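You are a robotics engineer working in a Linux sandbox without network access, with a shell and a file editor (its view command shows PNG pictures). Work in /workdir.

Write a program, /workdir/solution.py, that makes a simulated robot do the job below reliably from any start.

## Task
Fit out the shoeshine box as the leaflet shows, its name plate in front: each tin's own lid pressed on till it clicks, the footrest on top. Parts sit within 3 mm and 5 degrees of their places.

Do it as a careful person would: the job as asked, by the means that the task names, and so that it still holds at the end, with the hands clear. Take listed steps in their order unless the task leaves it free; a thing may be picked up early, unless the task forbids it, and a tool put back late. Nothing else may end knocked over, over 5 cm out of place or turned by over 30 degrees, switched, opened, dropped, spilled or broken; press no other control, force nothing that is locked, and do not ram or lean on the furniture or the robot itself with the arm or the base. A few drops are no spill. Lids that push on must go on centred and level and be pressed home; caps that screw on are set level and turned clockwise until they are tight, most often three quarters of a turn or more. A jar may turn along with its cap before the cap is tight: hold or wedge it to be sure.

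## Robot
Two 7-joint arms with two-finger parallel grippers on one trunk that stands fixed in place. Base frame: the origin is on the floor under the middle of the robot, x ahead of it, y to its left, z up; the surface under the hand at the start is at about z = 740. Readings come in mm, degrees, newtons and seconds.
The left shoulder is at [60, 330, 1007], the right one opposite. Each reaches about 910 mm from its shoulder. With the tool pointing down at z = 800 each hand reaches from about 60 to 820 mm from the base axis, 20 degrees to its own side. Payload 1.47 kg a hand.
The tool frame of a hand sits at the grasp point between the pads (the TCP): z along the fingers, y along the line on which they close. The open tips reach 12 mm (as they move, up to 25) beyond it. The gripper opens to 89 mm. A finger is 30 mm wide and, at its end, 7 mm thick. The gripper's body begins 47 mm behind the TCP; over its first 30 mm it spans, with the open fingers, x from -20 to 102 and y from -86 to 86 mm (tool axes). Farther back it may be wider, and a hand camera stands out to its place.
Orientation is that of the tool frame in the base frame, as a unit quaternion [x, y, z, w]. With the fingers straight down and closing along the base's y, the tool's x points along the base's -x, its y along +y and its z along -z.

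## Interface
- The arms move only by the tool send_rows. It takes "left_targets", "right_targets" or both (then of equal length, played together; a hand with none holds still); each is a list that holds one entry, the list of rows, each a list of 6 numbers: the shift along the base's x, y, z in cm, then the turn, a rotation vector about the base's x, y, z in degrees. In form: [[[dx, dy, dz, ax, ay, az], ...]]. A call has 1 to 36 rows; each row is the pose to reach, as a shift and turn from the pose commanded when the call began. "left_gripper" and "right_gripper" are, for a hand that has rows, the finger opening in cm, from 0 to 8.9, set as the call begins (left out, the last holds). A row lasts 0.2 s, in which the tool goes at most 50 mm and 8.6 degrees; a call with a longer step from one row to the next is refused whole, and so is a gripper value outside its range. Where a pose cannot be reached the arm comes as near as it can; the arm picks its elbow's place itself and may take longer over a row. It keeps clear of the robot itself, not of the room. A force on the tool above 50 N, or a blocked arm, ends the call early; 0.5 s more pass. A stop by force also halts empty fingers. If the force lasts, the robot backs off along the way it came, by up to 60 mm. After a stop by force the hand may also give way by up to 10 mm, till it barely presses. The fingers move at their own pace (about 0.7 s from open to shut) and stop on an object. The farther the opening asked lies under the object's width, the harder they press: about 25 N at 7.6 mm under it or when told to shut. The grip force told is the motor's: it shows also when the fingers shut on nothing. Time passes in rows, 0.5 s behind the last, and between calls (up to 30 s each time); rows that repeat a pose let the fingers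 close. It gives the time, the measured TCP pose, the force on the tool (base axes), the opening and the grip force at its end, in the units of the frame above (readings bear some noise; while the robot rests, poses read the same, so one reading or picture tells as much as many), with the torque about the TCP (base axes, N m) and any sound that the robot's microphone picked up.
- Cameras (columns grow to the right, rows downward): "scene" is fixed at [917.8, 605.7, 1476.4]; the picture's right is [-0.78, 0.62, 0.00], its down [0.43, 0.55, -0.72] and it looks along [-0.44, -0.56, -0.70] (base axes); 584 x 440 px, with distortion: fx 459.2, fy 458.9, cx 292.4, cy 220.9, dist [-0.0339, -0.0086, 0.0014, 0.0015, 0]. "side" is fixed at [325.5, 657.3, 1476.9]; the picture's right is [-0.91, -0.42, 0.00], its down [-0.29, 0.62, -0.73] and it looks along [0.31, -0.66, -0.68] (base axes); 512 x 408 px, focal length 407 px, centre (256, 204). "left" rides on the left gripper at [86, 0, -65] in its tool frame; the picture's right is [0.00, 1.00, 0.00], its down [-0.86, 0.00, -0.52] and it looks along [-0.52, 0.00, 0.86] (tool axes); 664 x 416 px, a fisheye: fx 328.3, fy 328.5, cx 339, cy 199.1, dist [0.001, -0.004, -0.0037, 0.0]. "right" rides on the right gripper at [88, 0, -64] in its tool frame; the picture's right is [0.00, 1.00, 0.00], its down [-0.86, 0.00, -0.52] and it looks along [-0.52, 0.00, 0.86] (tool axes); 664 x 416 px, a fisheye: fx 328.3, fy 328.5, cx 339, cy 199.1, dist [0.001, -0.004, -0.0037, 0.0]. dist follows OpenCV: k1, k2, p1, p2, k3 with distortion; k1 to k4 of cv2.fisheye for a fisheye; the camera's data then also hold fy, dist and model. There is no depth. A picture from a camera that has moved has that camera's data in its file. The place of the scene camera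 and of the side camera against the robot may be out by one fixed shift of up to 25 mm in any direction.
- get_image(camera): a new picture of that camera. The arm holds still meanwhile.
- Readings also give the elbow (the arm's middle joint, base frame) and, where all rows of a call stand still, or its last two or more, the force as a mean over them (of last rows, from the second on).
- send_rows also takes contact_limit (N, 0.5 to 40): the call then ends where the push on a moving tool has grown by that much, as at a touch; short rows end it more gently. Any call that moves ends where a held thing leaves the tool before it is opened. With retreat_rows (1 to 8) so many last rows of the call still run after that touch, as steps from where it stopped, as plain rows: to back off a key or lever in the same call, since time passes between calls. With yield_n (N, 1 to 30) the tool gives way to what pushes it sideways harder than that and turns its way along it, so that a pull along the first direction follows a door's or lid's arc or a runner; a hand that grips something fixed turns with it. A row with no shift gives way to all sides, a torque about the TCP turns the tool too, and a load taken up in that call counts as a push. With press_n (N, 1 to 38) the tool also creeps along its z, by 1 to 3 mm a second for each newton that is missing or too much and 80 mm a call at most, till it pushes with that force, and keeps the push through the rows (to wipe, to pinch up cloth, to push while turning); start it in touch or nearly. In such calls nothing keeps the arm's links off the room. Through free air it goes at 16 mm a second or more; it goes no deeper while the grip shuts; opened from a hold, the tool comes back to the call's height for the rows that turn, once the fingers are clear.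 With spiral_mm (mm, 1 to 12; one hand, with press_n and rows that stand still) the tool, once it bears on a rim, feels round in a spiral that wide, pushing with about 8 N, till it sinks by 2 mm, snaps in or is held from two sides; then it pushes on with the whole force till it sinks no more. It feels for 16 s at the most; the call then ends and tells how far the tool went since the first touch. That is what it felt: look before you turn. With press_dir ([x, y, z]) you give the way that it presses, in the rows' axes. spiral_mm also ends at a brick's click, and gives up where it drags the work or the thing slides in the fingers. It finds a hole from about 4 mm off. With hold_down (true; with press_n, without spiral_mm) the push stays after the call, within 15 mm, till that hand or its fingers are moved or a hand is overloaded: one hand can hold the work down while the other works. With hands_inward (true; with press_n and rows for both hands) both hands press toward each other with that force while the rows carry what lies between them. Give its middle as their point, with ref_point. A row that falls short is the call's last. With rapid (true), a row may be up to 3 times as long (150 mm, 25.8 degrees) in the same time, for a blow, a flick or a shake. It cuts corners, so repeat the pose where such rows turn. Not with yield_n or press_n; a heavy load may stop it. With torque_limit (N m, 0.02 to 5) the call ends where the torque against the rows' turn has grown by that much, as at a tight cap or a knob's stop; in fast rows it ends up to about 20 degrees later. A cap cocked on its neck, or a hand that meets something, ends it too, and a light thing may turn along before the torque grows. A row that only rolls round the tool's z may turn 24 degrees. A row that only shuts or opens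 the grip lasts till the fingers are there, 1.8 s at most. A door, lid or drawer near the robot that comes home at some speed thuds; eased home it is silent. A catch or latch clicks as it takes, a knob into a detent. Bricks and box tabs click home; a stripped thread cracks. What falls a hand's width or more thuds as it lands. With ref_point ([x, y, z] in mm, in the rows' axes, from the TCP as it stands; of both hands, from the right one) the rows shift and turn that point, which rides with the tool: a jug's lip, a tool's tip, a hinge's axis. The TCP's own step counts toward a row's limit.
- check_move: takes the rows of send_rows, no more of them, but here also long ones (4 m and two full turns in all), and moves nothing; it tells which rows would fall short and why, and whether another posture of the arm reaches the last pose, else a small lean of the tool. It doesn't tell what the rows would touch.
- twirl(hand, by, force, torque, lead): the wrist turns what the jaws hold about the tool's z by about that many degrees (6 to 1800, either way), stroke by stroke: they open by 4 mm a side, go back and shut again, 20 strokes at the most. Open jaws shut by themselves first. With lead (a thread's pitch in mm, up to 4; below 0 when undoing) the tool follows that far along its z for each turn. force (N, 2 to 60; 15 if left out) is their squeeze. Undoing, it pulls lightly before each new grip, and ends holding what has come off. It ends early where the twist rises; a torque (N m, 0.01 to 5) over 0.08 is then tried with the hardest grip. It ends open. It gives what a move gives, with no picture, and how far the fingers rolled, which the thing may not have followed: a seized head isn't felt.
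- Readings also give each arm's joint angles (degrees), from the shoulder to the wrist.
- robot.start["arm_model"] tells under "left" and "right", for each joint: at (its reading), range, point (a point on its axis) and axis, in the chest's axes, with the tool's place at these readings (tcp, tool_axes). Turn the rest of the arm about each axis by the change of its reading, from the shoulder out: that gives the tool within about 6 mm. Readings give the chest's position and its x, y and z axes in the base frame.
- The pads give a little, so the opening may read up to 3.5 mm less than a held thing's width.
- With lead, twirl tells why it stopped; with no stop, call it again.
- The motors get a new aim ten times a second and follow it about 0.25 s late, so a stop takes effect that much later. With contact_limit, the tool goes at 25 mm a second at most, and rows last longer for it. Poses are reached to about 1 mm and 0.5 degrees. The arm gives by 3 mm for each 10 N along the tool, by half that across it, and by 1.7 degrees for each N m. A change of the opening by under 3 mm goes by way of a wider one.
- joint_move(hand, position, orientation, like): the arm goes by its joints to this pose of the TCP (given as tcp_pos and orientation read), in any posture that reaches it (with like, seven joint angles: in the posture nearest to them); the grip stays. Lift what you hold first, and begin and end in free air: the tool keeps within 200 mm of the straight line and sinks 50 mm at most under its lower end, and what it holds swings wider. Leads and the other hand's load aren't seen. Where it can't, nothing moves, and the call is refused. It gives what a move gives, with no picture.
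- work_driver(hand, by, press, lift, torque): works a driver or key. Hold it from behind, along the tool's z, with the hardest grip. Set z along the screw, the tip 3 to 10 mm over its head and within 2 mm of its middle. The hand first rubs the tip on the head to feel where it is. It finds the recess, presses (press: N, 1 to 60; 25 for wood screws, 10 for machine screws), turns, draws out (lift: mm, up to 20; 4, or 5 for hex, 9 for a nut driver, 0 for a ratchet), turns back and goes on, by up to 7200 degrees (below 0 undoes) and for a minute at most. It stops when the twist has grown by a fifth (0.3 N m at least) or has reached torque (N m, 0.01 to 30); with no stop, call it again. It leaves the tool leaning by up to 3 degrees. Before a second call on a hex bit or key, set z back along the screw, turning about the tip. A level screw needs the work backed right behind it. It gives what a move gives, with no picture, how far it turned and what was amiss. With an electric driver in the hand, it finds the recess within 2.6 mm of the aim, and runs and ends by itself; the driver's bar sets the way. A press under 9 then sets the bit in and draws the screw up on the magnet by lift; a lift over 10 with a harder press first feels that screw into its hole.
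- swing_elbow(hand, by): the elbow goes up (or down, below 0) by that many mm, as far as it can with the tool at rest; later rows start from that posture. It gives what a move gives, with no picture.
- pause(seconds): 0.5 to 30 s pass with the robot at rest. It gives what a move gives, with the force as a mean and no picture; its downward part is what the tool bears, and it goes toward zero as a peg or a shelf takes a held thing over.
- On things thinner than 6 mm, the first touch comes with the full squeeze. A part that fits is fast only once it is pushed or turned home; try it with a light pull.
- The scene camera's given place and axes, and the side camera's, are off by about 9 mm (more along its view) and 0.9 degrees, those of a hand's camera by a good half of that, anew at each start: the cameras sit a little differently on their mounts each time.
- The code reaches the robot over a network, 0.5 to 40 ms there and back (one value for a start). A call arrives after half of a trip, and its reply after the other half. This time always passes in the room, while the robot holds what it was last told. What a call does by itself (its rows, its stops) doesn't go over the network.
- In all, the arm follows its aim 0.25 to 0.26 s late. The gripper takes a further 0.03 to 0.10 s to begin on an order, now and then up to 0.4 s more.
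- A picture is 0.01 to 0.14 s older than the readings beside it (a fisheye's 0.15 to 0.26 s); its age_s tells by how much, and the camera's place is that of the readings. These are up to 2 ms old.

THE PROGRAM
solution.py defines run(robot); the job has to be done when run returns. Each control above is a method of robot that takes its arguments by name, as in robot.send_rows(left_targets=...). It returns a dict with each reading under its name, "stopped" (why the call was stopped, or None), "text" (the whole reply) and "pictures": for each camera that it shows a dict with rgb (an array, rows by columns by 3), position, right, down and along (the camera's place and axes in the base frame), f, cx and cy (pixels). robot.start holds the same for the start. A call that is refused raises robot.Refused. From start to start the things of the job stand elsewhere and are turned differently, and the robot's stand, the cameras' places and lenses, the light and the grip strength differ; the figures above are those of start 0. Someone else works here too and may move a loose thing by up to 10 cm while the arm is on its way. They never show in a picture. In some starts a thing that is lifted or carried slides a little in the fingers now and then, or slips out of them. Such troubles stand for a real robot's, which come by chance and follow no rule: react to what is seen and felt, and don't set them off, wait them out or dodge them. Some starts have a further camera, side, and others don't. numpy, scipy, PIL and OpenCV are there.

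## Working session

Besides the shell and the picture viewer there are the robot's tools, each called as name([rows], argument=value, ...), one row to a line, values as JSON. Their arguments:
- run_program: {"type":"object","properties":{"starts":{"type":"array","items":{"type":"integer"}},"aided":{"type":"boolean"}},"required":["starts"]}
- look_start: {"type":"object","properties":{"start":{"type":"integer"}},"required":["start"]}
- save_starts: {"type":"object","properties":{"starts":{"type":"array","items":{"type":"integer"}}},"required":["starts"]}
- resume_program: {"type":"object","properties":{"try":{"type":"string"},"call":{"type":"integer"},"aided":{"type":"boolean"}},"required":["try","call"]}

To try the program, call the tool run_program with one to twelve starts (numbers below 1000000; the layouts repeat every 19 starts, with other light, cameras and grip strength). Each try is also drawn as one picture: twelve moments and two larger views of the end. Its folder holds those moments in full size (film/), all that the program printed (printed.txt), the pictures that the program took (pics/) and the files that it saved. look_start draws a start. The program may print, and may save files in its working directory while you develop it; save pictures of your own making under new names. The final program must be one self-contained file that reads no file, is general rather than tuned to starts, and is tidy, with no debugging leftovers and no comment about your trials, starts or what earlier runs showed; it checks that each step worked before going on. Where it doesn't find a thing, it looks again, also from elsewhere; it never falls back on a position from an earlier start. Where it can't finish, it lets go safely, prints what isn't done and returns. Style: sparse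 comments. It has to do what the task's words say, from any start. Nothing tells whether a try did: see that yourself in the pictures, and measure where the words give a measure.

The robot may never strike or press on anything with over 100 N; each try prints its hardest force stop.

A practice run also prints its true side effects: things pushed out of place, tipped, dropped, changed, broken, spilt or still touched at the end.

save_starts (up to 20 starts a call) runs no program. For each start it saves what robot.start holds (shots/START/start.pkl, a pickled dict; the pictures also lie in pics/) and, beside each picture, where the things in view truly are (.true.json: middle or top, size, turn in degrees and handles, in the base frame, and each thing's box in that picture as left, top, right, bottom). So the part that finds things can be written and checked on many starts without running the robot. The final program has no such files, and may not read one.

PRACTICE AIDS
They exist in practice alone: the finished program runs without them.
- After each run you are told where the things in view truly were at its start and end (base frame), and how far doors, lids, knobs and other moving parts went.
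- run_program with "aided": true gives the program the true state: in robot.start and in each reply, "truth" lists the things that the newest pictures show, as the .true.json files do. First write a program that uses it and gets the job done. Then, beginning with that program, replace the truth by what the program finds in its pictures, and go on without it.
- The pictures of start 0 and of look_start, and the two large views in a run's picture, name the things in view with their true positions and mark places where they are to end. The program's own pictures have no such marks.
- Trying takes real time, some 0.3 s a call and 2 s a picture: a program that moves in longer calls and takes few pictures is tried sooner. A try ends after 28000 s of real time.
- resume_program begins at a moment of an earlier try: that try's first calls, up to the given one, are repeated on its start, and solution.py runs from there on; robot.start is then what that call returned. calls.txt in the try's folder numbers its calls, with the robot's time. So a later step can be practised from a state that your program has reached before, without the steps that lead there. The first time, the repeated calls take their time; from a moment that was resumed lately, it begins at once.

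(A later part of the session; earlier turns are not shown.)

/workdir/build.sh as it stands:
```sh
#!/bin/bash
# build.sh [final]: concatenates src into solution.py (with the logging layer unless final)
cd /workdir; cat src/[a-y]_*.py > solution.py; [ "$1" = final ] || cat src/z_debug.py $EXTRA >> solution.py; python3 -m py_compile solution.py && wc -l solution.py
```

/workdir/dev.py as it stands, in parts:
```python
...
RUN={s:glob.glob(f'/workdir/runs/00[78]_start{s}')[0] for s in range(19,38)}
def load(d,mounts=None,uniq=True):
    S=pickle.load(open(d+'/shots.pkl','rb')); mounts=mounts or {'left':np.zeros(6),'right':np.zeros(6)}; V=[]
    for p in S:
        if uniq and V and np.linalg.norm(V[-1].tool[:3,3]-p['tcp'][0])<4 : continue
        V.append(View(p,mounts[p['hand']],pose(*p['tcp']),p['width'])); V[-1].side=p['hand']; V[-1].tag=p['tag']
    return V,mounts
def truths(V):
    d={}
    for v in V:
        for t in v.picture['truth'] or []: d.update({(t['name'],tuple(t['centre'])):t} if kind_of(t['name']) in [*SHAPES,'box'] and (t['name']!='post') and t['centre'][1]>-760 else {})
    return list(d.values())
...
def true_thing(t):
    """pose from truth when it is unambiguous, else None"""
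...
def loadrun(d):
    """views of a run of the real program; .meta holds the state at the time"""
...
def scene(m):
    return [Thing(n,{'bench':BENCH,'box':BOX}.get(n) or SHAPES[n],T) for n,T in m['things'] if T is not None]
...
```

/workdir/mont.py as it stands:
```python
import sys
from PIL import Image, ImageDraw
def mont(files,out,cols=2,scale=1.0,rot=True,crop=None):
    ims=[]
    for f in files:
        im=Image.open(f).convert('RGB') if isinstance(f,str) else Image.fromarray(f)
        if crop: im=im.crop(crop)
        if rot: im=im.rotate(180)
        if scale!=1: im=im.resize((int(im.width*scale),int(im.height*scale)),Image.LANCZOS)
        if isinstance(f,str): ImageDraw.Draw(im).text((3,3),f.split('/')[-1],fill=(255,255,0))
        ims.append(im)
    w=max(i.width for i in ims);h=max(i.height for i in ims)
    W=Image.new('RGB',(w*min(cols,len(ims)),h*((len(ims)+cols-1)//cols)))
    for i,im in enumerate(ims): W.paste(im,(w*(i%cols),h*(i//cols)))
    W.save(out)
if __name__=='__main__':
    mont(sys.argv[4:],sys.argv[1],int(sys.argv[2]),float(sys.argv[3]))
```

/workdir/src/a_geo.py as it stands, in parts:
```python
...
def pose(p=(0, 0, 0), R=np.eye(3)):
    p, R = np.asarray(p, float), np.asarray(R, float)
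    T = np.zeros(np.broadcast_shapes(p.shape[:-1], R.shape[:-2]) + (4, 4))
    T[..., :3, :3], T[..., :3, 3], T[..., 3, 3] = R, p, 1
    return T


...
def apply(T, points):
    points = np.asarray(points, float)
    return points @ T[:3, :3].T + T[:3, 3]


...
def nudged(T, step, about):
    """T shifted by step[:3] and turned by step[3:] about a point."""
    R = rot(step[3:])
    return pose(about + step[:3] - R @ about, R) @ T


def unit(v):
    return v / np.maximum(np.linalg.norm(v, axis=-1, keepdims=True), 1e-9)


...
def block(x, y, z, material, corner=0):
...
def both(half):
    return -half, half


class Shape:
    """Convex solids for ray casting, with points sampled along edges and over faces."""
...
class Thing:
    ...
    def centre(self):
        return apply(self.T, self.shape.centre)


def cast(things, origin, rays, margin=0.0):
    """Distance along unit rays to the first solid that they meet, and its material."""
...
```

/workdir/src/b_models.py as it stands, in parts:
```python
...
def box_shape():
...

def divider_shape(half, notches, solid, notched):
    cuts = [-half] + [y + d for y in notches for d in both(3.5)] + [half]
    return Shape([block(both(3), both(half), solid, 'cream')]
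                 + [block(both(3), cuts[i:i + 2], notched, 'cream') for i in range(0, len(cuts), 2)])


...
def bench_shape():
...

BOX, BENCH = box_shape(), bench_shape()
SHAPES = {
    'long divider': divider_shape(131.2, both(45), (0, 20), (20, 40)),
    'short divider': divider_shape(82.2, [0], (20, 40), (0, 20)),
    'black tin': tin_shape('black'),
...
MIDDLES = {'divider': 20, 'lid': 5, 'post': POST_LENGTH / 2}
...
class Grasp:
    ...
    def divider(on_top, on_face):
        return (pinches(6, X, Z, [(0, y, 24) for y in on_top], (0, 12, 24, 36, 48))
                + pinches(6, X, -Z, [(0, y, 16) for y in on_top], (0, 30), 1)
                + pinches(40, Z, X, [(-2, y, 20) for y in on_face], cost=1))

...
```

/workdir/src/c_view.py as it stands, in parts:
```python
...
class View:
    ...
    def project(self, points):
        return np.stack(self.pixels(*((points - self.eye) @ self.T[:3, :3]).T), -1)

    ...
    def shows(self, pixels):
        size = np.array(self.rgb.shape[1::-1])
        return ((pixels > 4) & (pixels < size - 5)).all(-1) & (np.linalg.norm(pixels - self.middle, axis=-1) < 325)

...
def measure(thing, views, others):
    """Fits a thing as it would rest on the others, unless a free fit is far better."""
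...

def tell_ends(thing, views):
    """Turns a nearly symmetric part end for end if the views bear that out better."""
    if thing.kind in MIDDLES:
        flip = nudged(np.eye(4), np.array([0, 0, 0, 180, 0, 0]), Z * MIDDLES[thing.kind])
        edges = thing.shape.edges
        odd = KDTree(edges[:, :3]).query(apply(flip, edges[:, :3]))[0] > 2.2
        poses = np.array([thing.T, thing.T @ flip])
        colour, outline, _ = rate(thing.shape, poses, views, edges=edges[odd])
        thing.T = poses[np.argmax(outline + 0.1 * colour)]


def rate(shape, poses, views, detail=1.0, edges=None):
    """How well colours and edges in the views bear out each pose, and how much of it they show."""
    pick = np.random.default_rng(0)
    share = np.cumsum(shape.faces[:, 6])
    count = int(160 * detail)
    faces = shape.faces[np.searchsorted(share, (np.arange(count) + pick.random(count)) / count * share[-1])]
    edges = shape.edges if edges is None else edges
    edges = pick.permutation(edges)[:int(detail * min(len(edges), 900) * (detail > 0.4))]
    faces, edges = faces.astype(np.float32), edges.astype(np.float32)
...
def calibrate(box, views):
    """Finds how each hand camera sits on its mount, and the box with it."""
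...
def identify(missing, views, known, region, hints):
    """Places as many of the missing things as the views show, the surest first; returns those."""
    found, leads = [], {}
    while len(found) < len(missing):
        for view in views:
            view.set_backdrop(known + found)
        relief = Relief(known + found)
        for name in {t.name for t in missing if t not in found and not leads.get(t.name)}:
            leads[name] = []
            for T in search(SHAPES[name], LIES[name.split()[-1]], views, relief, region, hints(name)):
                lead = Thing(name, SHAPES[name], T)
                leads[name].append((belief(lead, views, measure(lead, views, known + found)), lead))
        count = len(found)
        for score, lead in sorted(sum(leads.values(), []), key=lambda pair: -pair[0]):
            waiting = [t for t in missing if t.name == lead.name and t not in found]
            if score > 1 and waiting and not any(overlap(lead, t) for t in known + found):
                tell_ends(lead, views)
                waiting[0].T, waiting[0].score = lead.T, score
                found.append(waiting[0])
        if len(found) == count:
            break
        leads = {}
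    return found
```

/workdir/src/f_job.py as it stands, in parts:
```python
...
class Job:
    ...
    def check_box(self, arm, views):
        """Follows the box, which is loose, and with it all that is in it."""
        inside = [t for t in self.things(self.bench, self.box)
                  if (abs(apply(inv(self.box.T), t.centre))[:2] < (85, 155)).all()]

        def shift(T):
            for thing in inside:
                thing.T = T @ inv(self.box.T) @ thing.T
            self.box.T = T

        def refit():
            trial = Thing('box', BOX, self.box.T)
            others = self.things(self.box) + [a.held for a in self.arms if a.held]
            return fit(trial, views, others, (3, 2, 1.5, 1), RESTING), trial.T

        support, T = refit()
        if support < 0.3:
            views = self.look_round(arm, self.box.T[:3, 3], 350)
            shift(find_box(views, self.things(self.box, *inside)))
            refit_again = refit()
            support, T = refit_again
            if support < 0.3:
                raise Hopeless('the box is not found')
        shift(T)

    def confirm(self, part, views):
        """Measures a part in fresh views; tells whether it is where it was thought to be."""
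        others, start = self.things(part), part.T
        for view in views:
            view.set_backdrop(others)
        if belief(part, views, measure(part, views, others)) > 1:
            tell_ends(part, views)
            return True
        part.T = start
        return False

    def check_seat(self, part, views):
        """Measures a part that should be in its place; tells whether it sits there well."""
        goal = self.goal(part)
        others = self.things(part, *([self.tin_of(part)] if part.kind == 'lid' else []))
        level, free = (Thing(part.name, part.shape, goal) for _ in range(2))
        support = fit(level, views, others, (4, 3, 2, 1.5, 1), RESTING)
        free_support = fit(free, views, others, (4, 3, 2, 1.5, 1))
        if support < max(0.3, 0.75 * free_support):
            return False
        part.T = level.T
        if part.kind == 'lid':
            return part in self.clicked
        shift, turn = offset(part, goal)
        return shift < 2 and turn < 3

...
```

View /workdir/v/a.png

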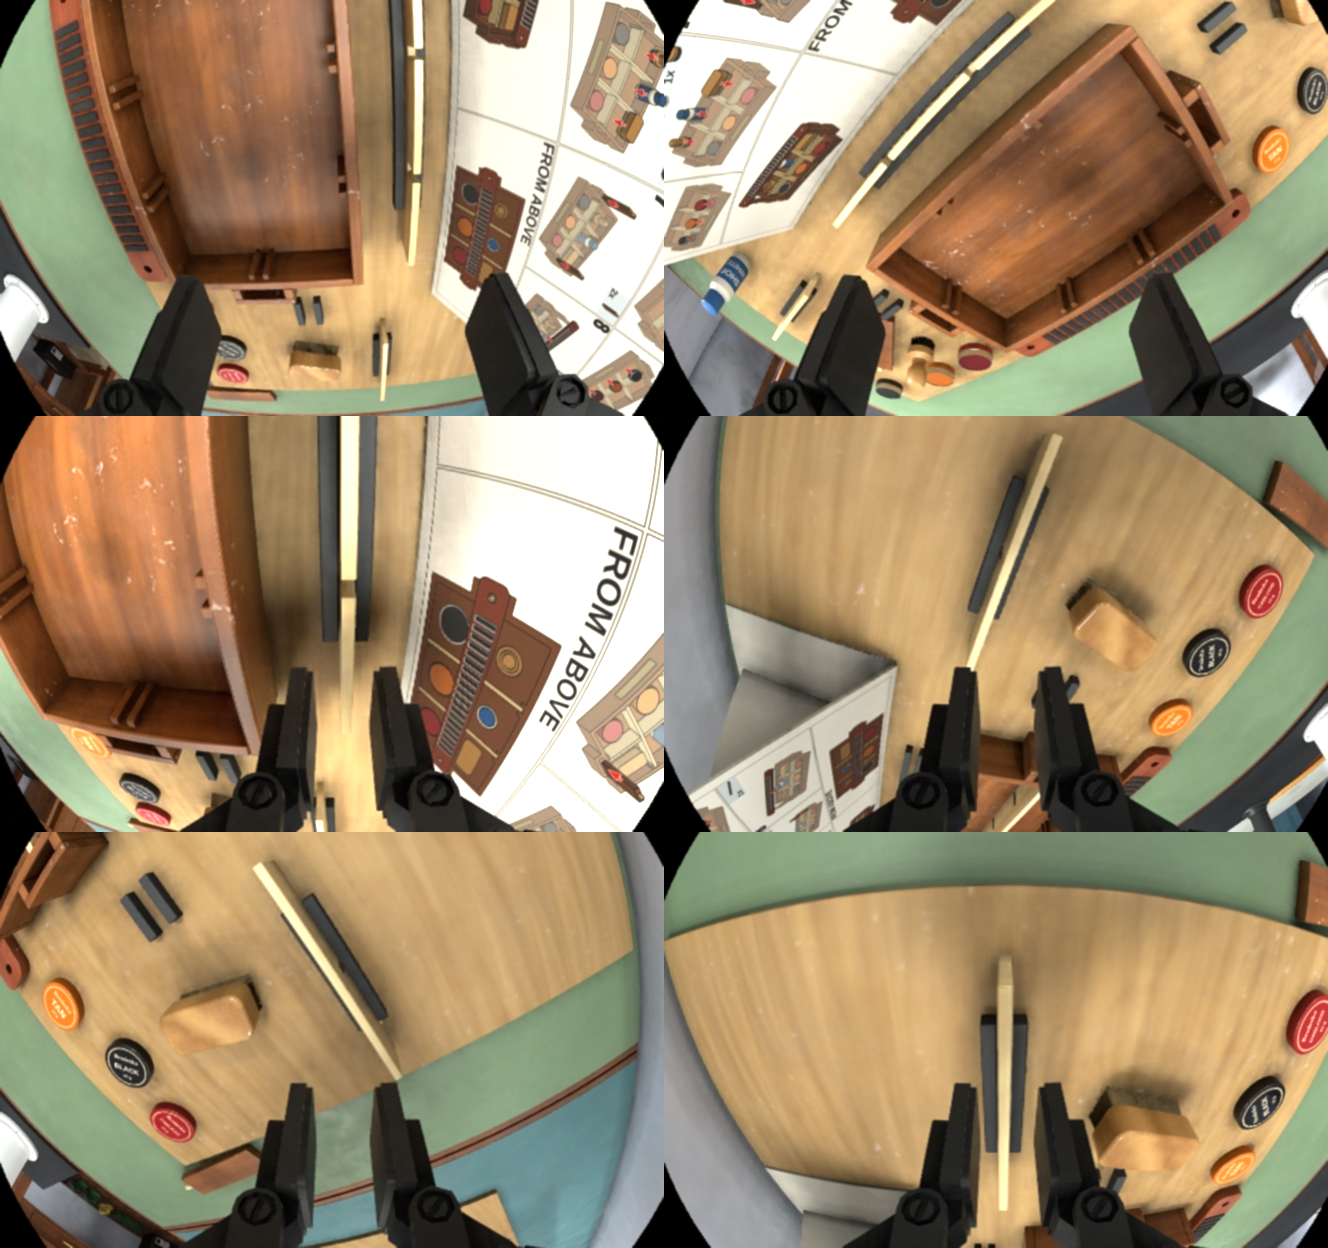

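```bash
cd /workdir; cat t6.py; python3 - <<'EOF'
import re
s=open('/workdir/src/c_view.py').read()
old=s[s.index('def tell_ends'):s.index('def rate(')]
new='''def notches_shown(divider, views, others):
    """Above zero if the views show gaps where the pose has the notches, and none across from them."""
    notches, mouth = NOTCHES[divider.name]
    inward = np.sign(20 - mouth)
    samples = np.array([[x, y, mouth + inward * depth, *normal] for y in notches for x, depth, normal in
                        [(x, 0, -inward * Z) for x in (-1, 0, 1)] + [(3 * s, d, s * X) for s in (-1, 1) for d in (4, 9, 14)]])
    samples = np.r_[samples, samples * (1, 1, -1, 1, 1, -1) + (0, 0, 40, 0, 0, 0)]
    sign, total = np.repeat((1, -1), len(samples) // 2), 0.0
    points, normals, along = apply(divider.T, samples[:, :3]), samples[:, 3:] @ divider.T[:3, :3].T, 8 * divider.T[:3, 1]
    for view in views:
        far, rays = np.linalg.norm(points - view.eye, axis=1), unit(points - view.eye)
        pixels = np.array([view.project(points + k * along) for k in (-1, 0, 1)], np.float32)
        seen = view.shows(pixels).all(0) & (cast([view.hand, *others], view.eye, rays)[0] > far)
        before, at, after = cv2.remap(view.rgb, pixels, None, cv2.INTER_LINEAR)
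        gap = np.minimum(*(np.linalg.norm(at - side, axis=1) / (np.linalg.norm(side, axis=1) + 30) for side in (before, after)))
        total += np.sum(seen * sign * np.maximum(-np.sum(rays * normals, 1) - 0.2, 0) * (200 / far) ** 2
                        * (np.minimum(gap, 0.25) - 0.08))
    return total


def tell_ends(thing, views, others):
    """Turns a nearly symmetric part end for end if the views bear that out better."""
    if thing.kind not in MIDDLES:
        return
    flip = nudged(np.eye(4), np.array([0, 0, 0, 0, 180, 0]), Z * MIDDLES[thing.kind])
    if thing.kind == 'divider':
        wrong = notches_shown(thing, views, others) < 0
    else:
        edges = thing.shape.edges
        odd = KDTree(edges[:, :3]).query(apply(flip, edges[:, :3]))[0] > 2.2
        colour, outline, _ = rate(thing.shape, np.array([thing.T, thing.T @ flip]), views, edges=edges[odd])
        wrong = np.argmax(outline + 0.1 * colour)
    if wrong:
        thing.T = thing.T @ flip


'''
s=s.replace(old,new).replace("tell_ends(lead, views)","tell_ends(lead, views, known + found)")
open('/workdir/src/c_view.py','w').write(s)
s=open('/workdir/src/b_models.py').read()
s=s.replace('''def divider_shape(half, notches, solid, notched):
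    cuts = [-half] + [y + d for y in notches for d in both(3.5)] + [half]
    return Shape([block(both(3), both(half), solid, 'cream')]
                 + [block(both(3), cuts[i:i + 2], notched, 'cream') for i in range(0, len(cuts), 2)])
''','''def divider_shape(half, notches, mouth):
    cuts = [-half] + [y + d for y in notches for d in both(3.5)] + [half]
    return Shape([block(both(3), both(half), sorted((20, 40 - mouth)), 'cream')]
                 + [block(both(3), cuts[i:i + 2], sorted((20, mouth)), 'cream') for i in range(0, len(cuts), 2)])
''')
s=s.replace('''    'long divider': divider_shape(131.2, both(45), (0, 20), (20, 40)),
    'short divider': divider_shape(82.2, [0], (20, 40), (0, 20)),''','''    'long divider': divider_shape(131.2, *NOTCHES['long divider']),
    'short divider': divider_shape(82.2, *NOTCHES['short divider']),''')
s=s.replace('''BOX, BENCH = box_shape(), bench_shape()
''','''BOX, BENCH = box_shape(), bench_shape()
# Where a divider's notches lie along it, and at which edge they open.
NOTCHES = {'long divider': (both(45), 40), 'short divider': ([0], 0)}
''')
open('/workdir/src/b_models.py','w').write(s)
s=open('/workdir/src/f_job.py').read()
s=s.replace("tell_ends(part, views)","tell_ends(part, views, others)")
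open('/workdir/src/f_job.py','w').write(s)
EOF
cat > t14.py <<'EOF'
exec(open('/workdir/dev.py').read())
V=loadrun('012')
for ks,name in ((range(22),'long divider'),(range(22),'short divider'),((22,23),'long divider'),((22,),'long divider'),((23,),'long divider'),((24,),'long divider'),((30,31),'long divider'),((32,33),'short divider'),((34,),'short divider')):
    S=scene(V[max(max(ks),22)].meta); views=[V[k] for k in ks]
    for t in S:
        if t.name==name:
            if t.T[2,2]<0: t.T=t.T@nudged(np.eye(4), np.array([0, 0, 0, 0, 180, 0]), Z * 20)
            print(ks,name,t.centre.round(),'%.2f'%notches_shown(t,views,[o for o in S if o is not t]))
EOF
OMP_NUM_THREADS=1 python3 t14.py
```

```text
from dev import *
for s in map(int,sys.argv[1:]):
    V,M=load(RUN[s]); W=[v for v in V if v.tag=='survey']; TR=truths(V); t0=time.time()
    f=[t for t in TR if t['name']=='footrest'][0]['centre']; B=np.array([f[0]+145,f[1],749])
    T=find_box([W[0],W[2],W[len(W)//2],W[len(W)//2+2]],[Thing("bench",BENCH,pose((640,0,749)))]); e0=np.r_[T[:2,3]-B[:2],turn_of(T)[2]]
    box=Thing('box',BOX,T); sup=calibrate(box,W); T=box.T
    print(s,'box',e0,np.r_[T[:2,3]-B[:2],turn_of(T)[2]],round(sup,2),round(time.time()-t0))
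    known=[Thing('bench',BENCH,T),box]
    region=lambda p:(abs(p[:,1]-T[1,3])<580)&(p[:,0]>T[0,3]-400)&(p[:,0]<T[0,3]+300)
    parts=[Thing(n,SHAPES[n]) for st in STEPS for n,_ in st]
    found=identify(parts,W,known,region,lambda n:[T@pose(p) for p in ((135,0,0),(115,335,0),(115,-335,0))] if 'div' in n else ())
    line=[]
    for th in parts:
        if th not in found: print(s,'  MISSING',th.name); line.append('-'); continue
        tt=min([t for t in TR if kind_of(t['name'])==th.name],key=lambda t:np.linalg.norm(th.centre-t['centre']),default=None)
        e=th.centre-tt['centre'] if tt else np.full(3,np.nan)
        if not(abs(e).max()<2) or abs(angle(th.T[:3,2],Z)-tt['tilt'])>2: print(s,'%13s'%th.name,e.round(1),'tilt',angle(th.T[:3,2],Z).round(1),tt and tt['tilt'],round(th.score,2))
        line.append('%.1f'%th.score)
    print(s,' '.join(line),round(time.time()-t0),flush=True)
    pickle.dump([(t.name,t.T) for t in known+found],open(f'found{s}.pkl','wb'))
range(0, 22) long divider [751. -67. 769.] 2.48
range(0, 22) short divider [ 731. -403.  769.] 0.39
range(0, 22) short divider [731. 268. 769.] 0.42
(22, 23) long divider [751. -67. 769.] 1.12
(22,) long divider [751. -67. 769.] 0.56
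(23,) long divider [751. -67. 769.] 0.56
(24,) long divider [751. -67. 769.] 0.90
(30, 31) long divider [616. -67. 777.] -0.51
(32, 33) short divider [ 731. -403.  769.] 0.29
(32, 33) short divider [731. 268. 769.] 0.00
(34,) short divider [ 731. -401.  769.] 0.08
(34,) short divider [731. 268. 769.] 0.00
```

```bash
cd /workdir; cat > t15.py <<'EOF'
from dev import *
for s in map(int,sys.argv[1:]):
    V,M=load(RUN[s]); W=[v for v in V if v.tag=='survey']; TR=truths(V)
    f=[t for t in TR if t['name']=='footrest'][0]['centre']; B=np.array([f[0]+145,f[1],749])
    box=Thing('box',BOX,pose(B)); sup=calibrate(box,W); known=[Thing('bench',BENCH,box.T),box]
    out=[]
    for t in TR:
        if 'divider' in t['name']:
            th=true_thing(t); measure(th,W,known); out.append('%.2f'%notches_shown(th,W,known))
    print(s,round(sup,2),out,flush=True)
EOF
export OMP_NUM_THREADS=1; python3 t15.py 19 20 21 22 23 24 25 26 27 > o1.txt 2>&1 & python3 t15.py 28 29 30 31 32 33 34 35 36 37 > o2.txt 2>&1; wait; cat o1.txt o2.txt
```

```text
19 0.66 ['0.78', '0.14', '0.21']
20 0.65 ['0.65', '0.22', '0.05']
21 0.66 ['1.29', '0.20', '0.23']
22 0.66 ['1.43', '0.23', '0.21']
23 0.69 ['1.37', '0.20', '0.21']
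24 0.71 ['1.40', '0.22', '0.21']
25 0.7 ['1.31', '0.19', '0.18']
26 0.63 ['1.36', '0.21', '0.17']
27 0.65 ['1.34', '0.24', '0.19']
28 0.68 ['1.34', '0.24', '0.20']
29 0.61 ['1.31', '0.17', '0.22']
30 0.68 ['1.32', '0.20', '0.22']
31 0.67 ['0.71', '0.12', '0.20']
32 0.68 ['1.31', '0.22', '0.20']
33 0.68 ['0.81', '0.18', '0.22']
34 0.66 ['1.29', '0.21', '0.21']
35 0.67 ['1.32', '0.19', '0.21']
36 0.67 ['1.33', '0.23', '0.19']
37 0.68 ['1.34', '0.19', '0.19']
```

```bash
cd /workdir; python3 - <<'EOF'
s=open('/workdir/src/f_job.py').read()
s=s.replace('''        if support < max(0.3, 0.75 * free_support):
            return False
''','''        if support < max(0.3, 0.75 * free_support) or part.kind == 'divider' and notches_shown(level, views, others) < -0.05:
            return False
''')
s=s.replace('''            refit_again = refit()
            support, T = refit_again
''','''            support, T = refit()
''')
open('/workdir/src/f_job.py','w').write(s)
EOF
./build.sh
```

```text
1771 solution.py
```

run_program(starts=[57,60,64], aided=true)

```text
start 57: the program ran to its end; ended at 855 s after 460 calls; force stops 0; side effects: none; picture: runs/013_start57/film.png
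truly, at the start (base frame, mm): long divider middle [751.0, -67.0, 769.0], turned -90.0 degrees; short divider middle [731.0, 268.0, 769.0], turned -90.0 degrees; footrest post middle [600.0, 249.0, 755.0], turned -149.0 degrees; short divider middle [731.0, -402.0, 769.0], turned -90.0 degrees; footrest post middle [469.0, -549.0, 746.0], turned -85.0 degrees; footrest middle [471.0, -67.0, 757.0], turned -90.0 degrees; small black polish tin middle [518.0, 359.0, 759.0], turned 172.0 degrees; small tan polish tin middle [501.0, 236.0, 759.0], turned -90.0 degrees; small oxblood polish tin middle [501.0, 154.0, 759.0], turned -90.0 degrees; wax dauber middle [563.0, 194.0, 783.0], turned -38.0 degrees; shoe white bottle middle [828.0, 276.0, 795.0], turned 84.0 degrees; small buffing brush middle [642.0, -380.0, 770.0], turned -17.0 degrees; small black polish lid middle [520.0, -375.0, 754.0], turned -50.0 degrees; small tan polish lid middle [501.0, -288.0, 754.0], turned -90.0 degrees; small oxblood polish lid middle [501.0, -452.0, 754.0], turned -90.0 degrees; shoeshine box middle [616.0, -67.0, 774.0], turned -90.0 degrees
truly, at the end (base frame, mm): long divider middle [614.0, -70.0, 777.0], turned -90.0 degrees; short divider middle [614.0, -25.0, 777.0], turned 0.0 degrees; footrest post middle [600.0, 249.0, 755.0], turned -149.0 degrees; short divider middle [615.0, -115.0, 787.0], turned 0.0 degrees; footrest post middle [469.0, -549.0, 746.0], turned -85.0 degrees; footrest middle [471.0, -67.0, 757.0], turned -90.0 degrees; small black polish tin middle [572.0, 18.0, 767.0], turned 130.0 degrees; small tan polish tin middle [573.0, -72.0, 767.0], turned -123.0 degrees; small oxblood polish tin middle [571.0, -161.0, 767.0], turned -139.0 degrees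; wax dauber middle [563.0, 194.0, 783.0], turned -38.0 degrees; shoe white bottle middle [828.0, 276.0, 795.0], turned 84.0 degrees; small buffing brush middle [642.0, -380.0, 770.0], turned -17.0 degrees; small black polish lid middle [572.0, 18.0, 775.0], turned -50.0 degrees; small tan polish lid middle [573.0, -72.0, 775.0], turned -48.0 degrees; small oxblood polish lid middle [571.0, -161.0, 775.0], turned -68.0 degrees
long divider is in place
short divider is in place
short divider is in place
black tin is in place
tan tin is in place
oxblood tin is in place
black lid is in place
tan lid is in place
oxblood lid is in place
Stopped: the brush will not go into its place
Not done: brush, dauber, bottle, post, post, footrest

start 60: the program ran to its end; ended at 2164 s after 1163 calls; force stops 0; side effects: none; picture: runs/013_start60/film.png
truly, at the start (base frame, mm): long divider middle [751.0, -67.0, 769.0], turned -90.0 degrees; short divider middle [731.0, 268.0, 769.0], turned -90.0 degrees; footrest post middle [415.0, 216.0, 752.0], turned 157.0 degrees; short divider middle [731.0, -402.0, 769.0], turned -90.0 degrees; footrest post middle [386.0, -372.0, 751.0], turned 71.0 degrees; footrest middle [471.0, -67.0, 757.0], turned -90.0 degrees; small black polish tin middle [503.0, 367.0, 759.0], turned -152.0 degrees; small tan polish tin middle [490.0, 244.0, 759.0], turned -30.0 degrees; small oxblood polish tin middle [501.0, 154.0, 759.0], turned -90.0 degrees; wax dauber middle [778.0, 259.0, 783.0], turned 64.0 degrees; shoe white bottle middle [285.0, 185.0, 786.0], turned -98.0 degrees; small buffing brush middle [644.0, -439.0, 770.0], turned 158.0 degrees; small black polish lid middle [501.0, -370.0, 754.0], turned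 -90.0 degrees; small tan polish lid middle [501.0, -288.0, 754.0], turned -90.0 degrees; small oxblood polish lid middle [501.0, -452.0, 754.0], turned -90.0 degrees; shoeshine box middle [616.0, -67.0, 774.0], turned -90.0 degrees
truly, at the end (base frame, mm): long divider middle [617.0, -69.0, 777.0], turned -89.0 degrees; short divider middle [616.0, -24.0, 777.0], turned 1.0 degrees; footrest post middle [613.0, 89.0, 814.0], turned 0.0 degrees; short divider middle [617.0, -114.0, 777.0], turned 1.0 degrees; footrest post middle [619.0, -217.0, 834.0], turned -179.0 degrees; footrest middle [471.0, -67.0, 757.0], turned -90.0 degrees; small black polish tin middle [571.0, 21.0, 767.0], turned 159.0 degrees; small tan polish tin middle [576.0, -69.0, 767.0], turned -62.0 degrees; small oxblood polish tin middle [575.0, -161.0, 767.0], turned -117.0 degrees; wax dauber middle [660.0, 22.0, 791.0], turned 14.0 degrees; shoe white bottle middle [661.0, -69.0, 803.0], turned 13.0 degrees; small buffing brush middle [660.0, -157.0, 778.0], turned -89.0 degrees; small black polish lid middle [571.0, 21.0, 775.0], turned -38.0 degrees; small tan polish lid middle [576.0, -69.0, 775.0], turned -96.0 degrees; small oxblood polish lid middle [575.0, -161.0, 775.0], turned -69.0 degrees
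long divider is in place
the fingers met something beside the short divider
short divider is in place
short divider is in place
black tin is in place
tan tin is in place
the fingers met something beside the oxblood tin
oxblood tin is in place
black lid is in place
tan lid is in place
oxblood lid is in place
brush is in place
dauber is in place
the fingers met something beside the bottle
the fingers met something beside the bottle
bottle is in place
the post does not go into its place
the fingers met something beside the post
the post does not go into its place
the post does not go into its place
the post does not go into its place
the post does not go into its place
the post does not go into its place
the post does not go into its place
the post does not go into its place
the post does not go into its place
post is in place
Stopped: the post is nowhere to be seen
Not done: post, footrest

start 64: the program ran to its end; ended at 927 s after 567 calls; force stops 0; side effects: none; picture: runs/013_start64/film.png
truly, at the start (base frame, mm): long divider middle [751.0, -67.0, 769.0], turned -90.0 degrees; short divider middle [731.0, 268.0, 769.0], turned -90.0 degrees; footrest post middle [418.0, 150.0, 753.0], turned 55.0 degrees; short divider middle [731.0, -402.0, 769.0], turned -90.0 degrees; footrest post middle [425.0, -319.0, 752.0], turned -159.0 degrees; footrest middle [471.0, -67.0, 757.0], turned -90.0 degrees; small black polish tin middle [507.0, 357.0, 759.0], turned -18.0 degrees; small tan polish tin middle [501.0, 236.0, 759.0], turned -90.0 degrees; small oxblood polish tin middle [517.0, 167.0, 759.0], turned 116.0 degrees; wax dauber middle [812.0, 259.0, 783.0], turned 72.0 degrees; shoe white bottle middle [310.0, 305.0, 786.0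], turned -40.0 degrees; small buffing brush middle [340.0, -77.0, 761.0], turned 159.0 degrees; small black polish lid middle [501.0, -370.0, 754.0], turned -90.0 degrees; small tan polish lid middle [501.0, -288.0, 754.0], turned -90.0 degrees; small oxblood polish lid middle [501.0, -452.0, 754.0], turned -90.0 degrees; shoeshine box middle [616.0, -67.0, 774.0], turned -90.0 degrees
truly, at the end (base frame, mm): long divider middle [616.0, -69.0, 777.0], turned -89.0 degrees; short divider middle [615.0, -24.0, 777.0], turned 1.0 degrees; footrest post middle [615.0, 78.0, 834.0], turned -179.0 degrees; short divider middle [617.0, -115.0, 777.0], turned 1.0 degrees; footrest post middle [618.0, -217.0, 834.0], turned -179.0 degrees; footrest middle [616.0, -69.0, 900.0], turned -89.0 degrees; small black polish tin middle [570.0, 19.0, 767.0], turned -57.0 degrees; small tan polish tin middle [575.0, -71.0, 767.0], turned -66.0 degrees; small oxblood polish tin middle [575.0, -159.0, 767.0], turned 79.0 degrees; wax dauber middle [658.0, 21.0, 791.0], turned 19.0 degrees; shoe white bottle middle [661.0, -67.0, 803.0], turned 63.0 degrees; small buffing brush middle [661.0, -157.0, 778.0], turned -89.0 degrees; small black polish lid middle [570.0, 19.0, 775.0], turned -47.0 degrees; small tan polish lid middle [575.0, -71.0, 775.0], turned -56.0 degrees; small oxblood polish lid middle [575.0, -159.0, 775.0], turned -68.0 degrees
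long divider is in place
short divider is in place
short divider is in place
black tin is in place
tan tin is in place
oxblood tin is in place
black lid is in place
tan lid is in place
oxblood lid is in place
brush is in place
dauber is in place
bottle is in place
post is in place
post is in place
footrest is in place
The box is fitted out.
```

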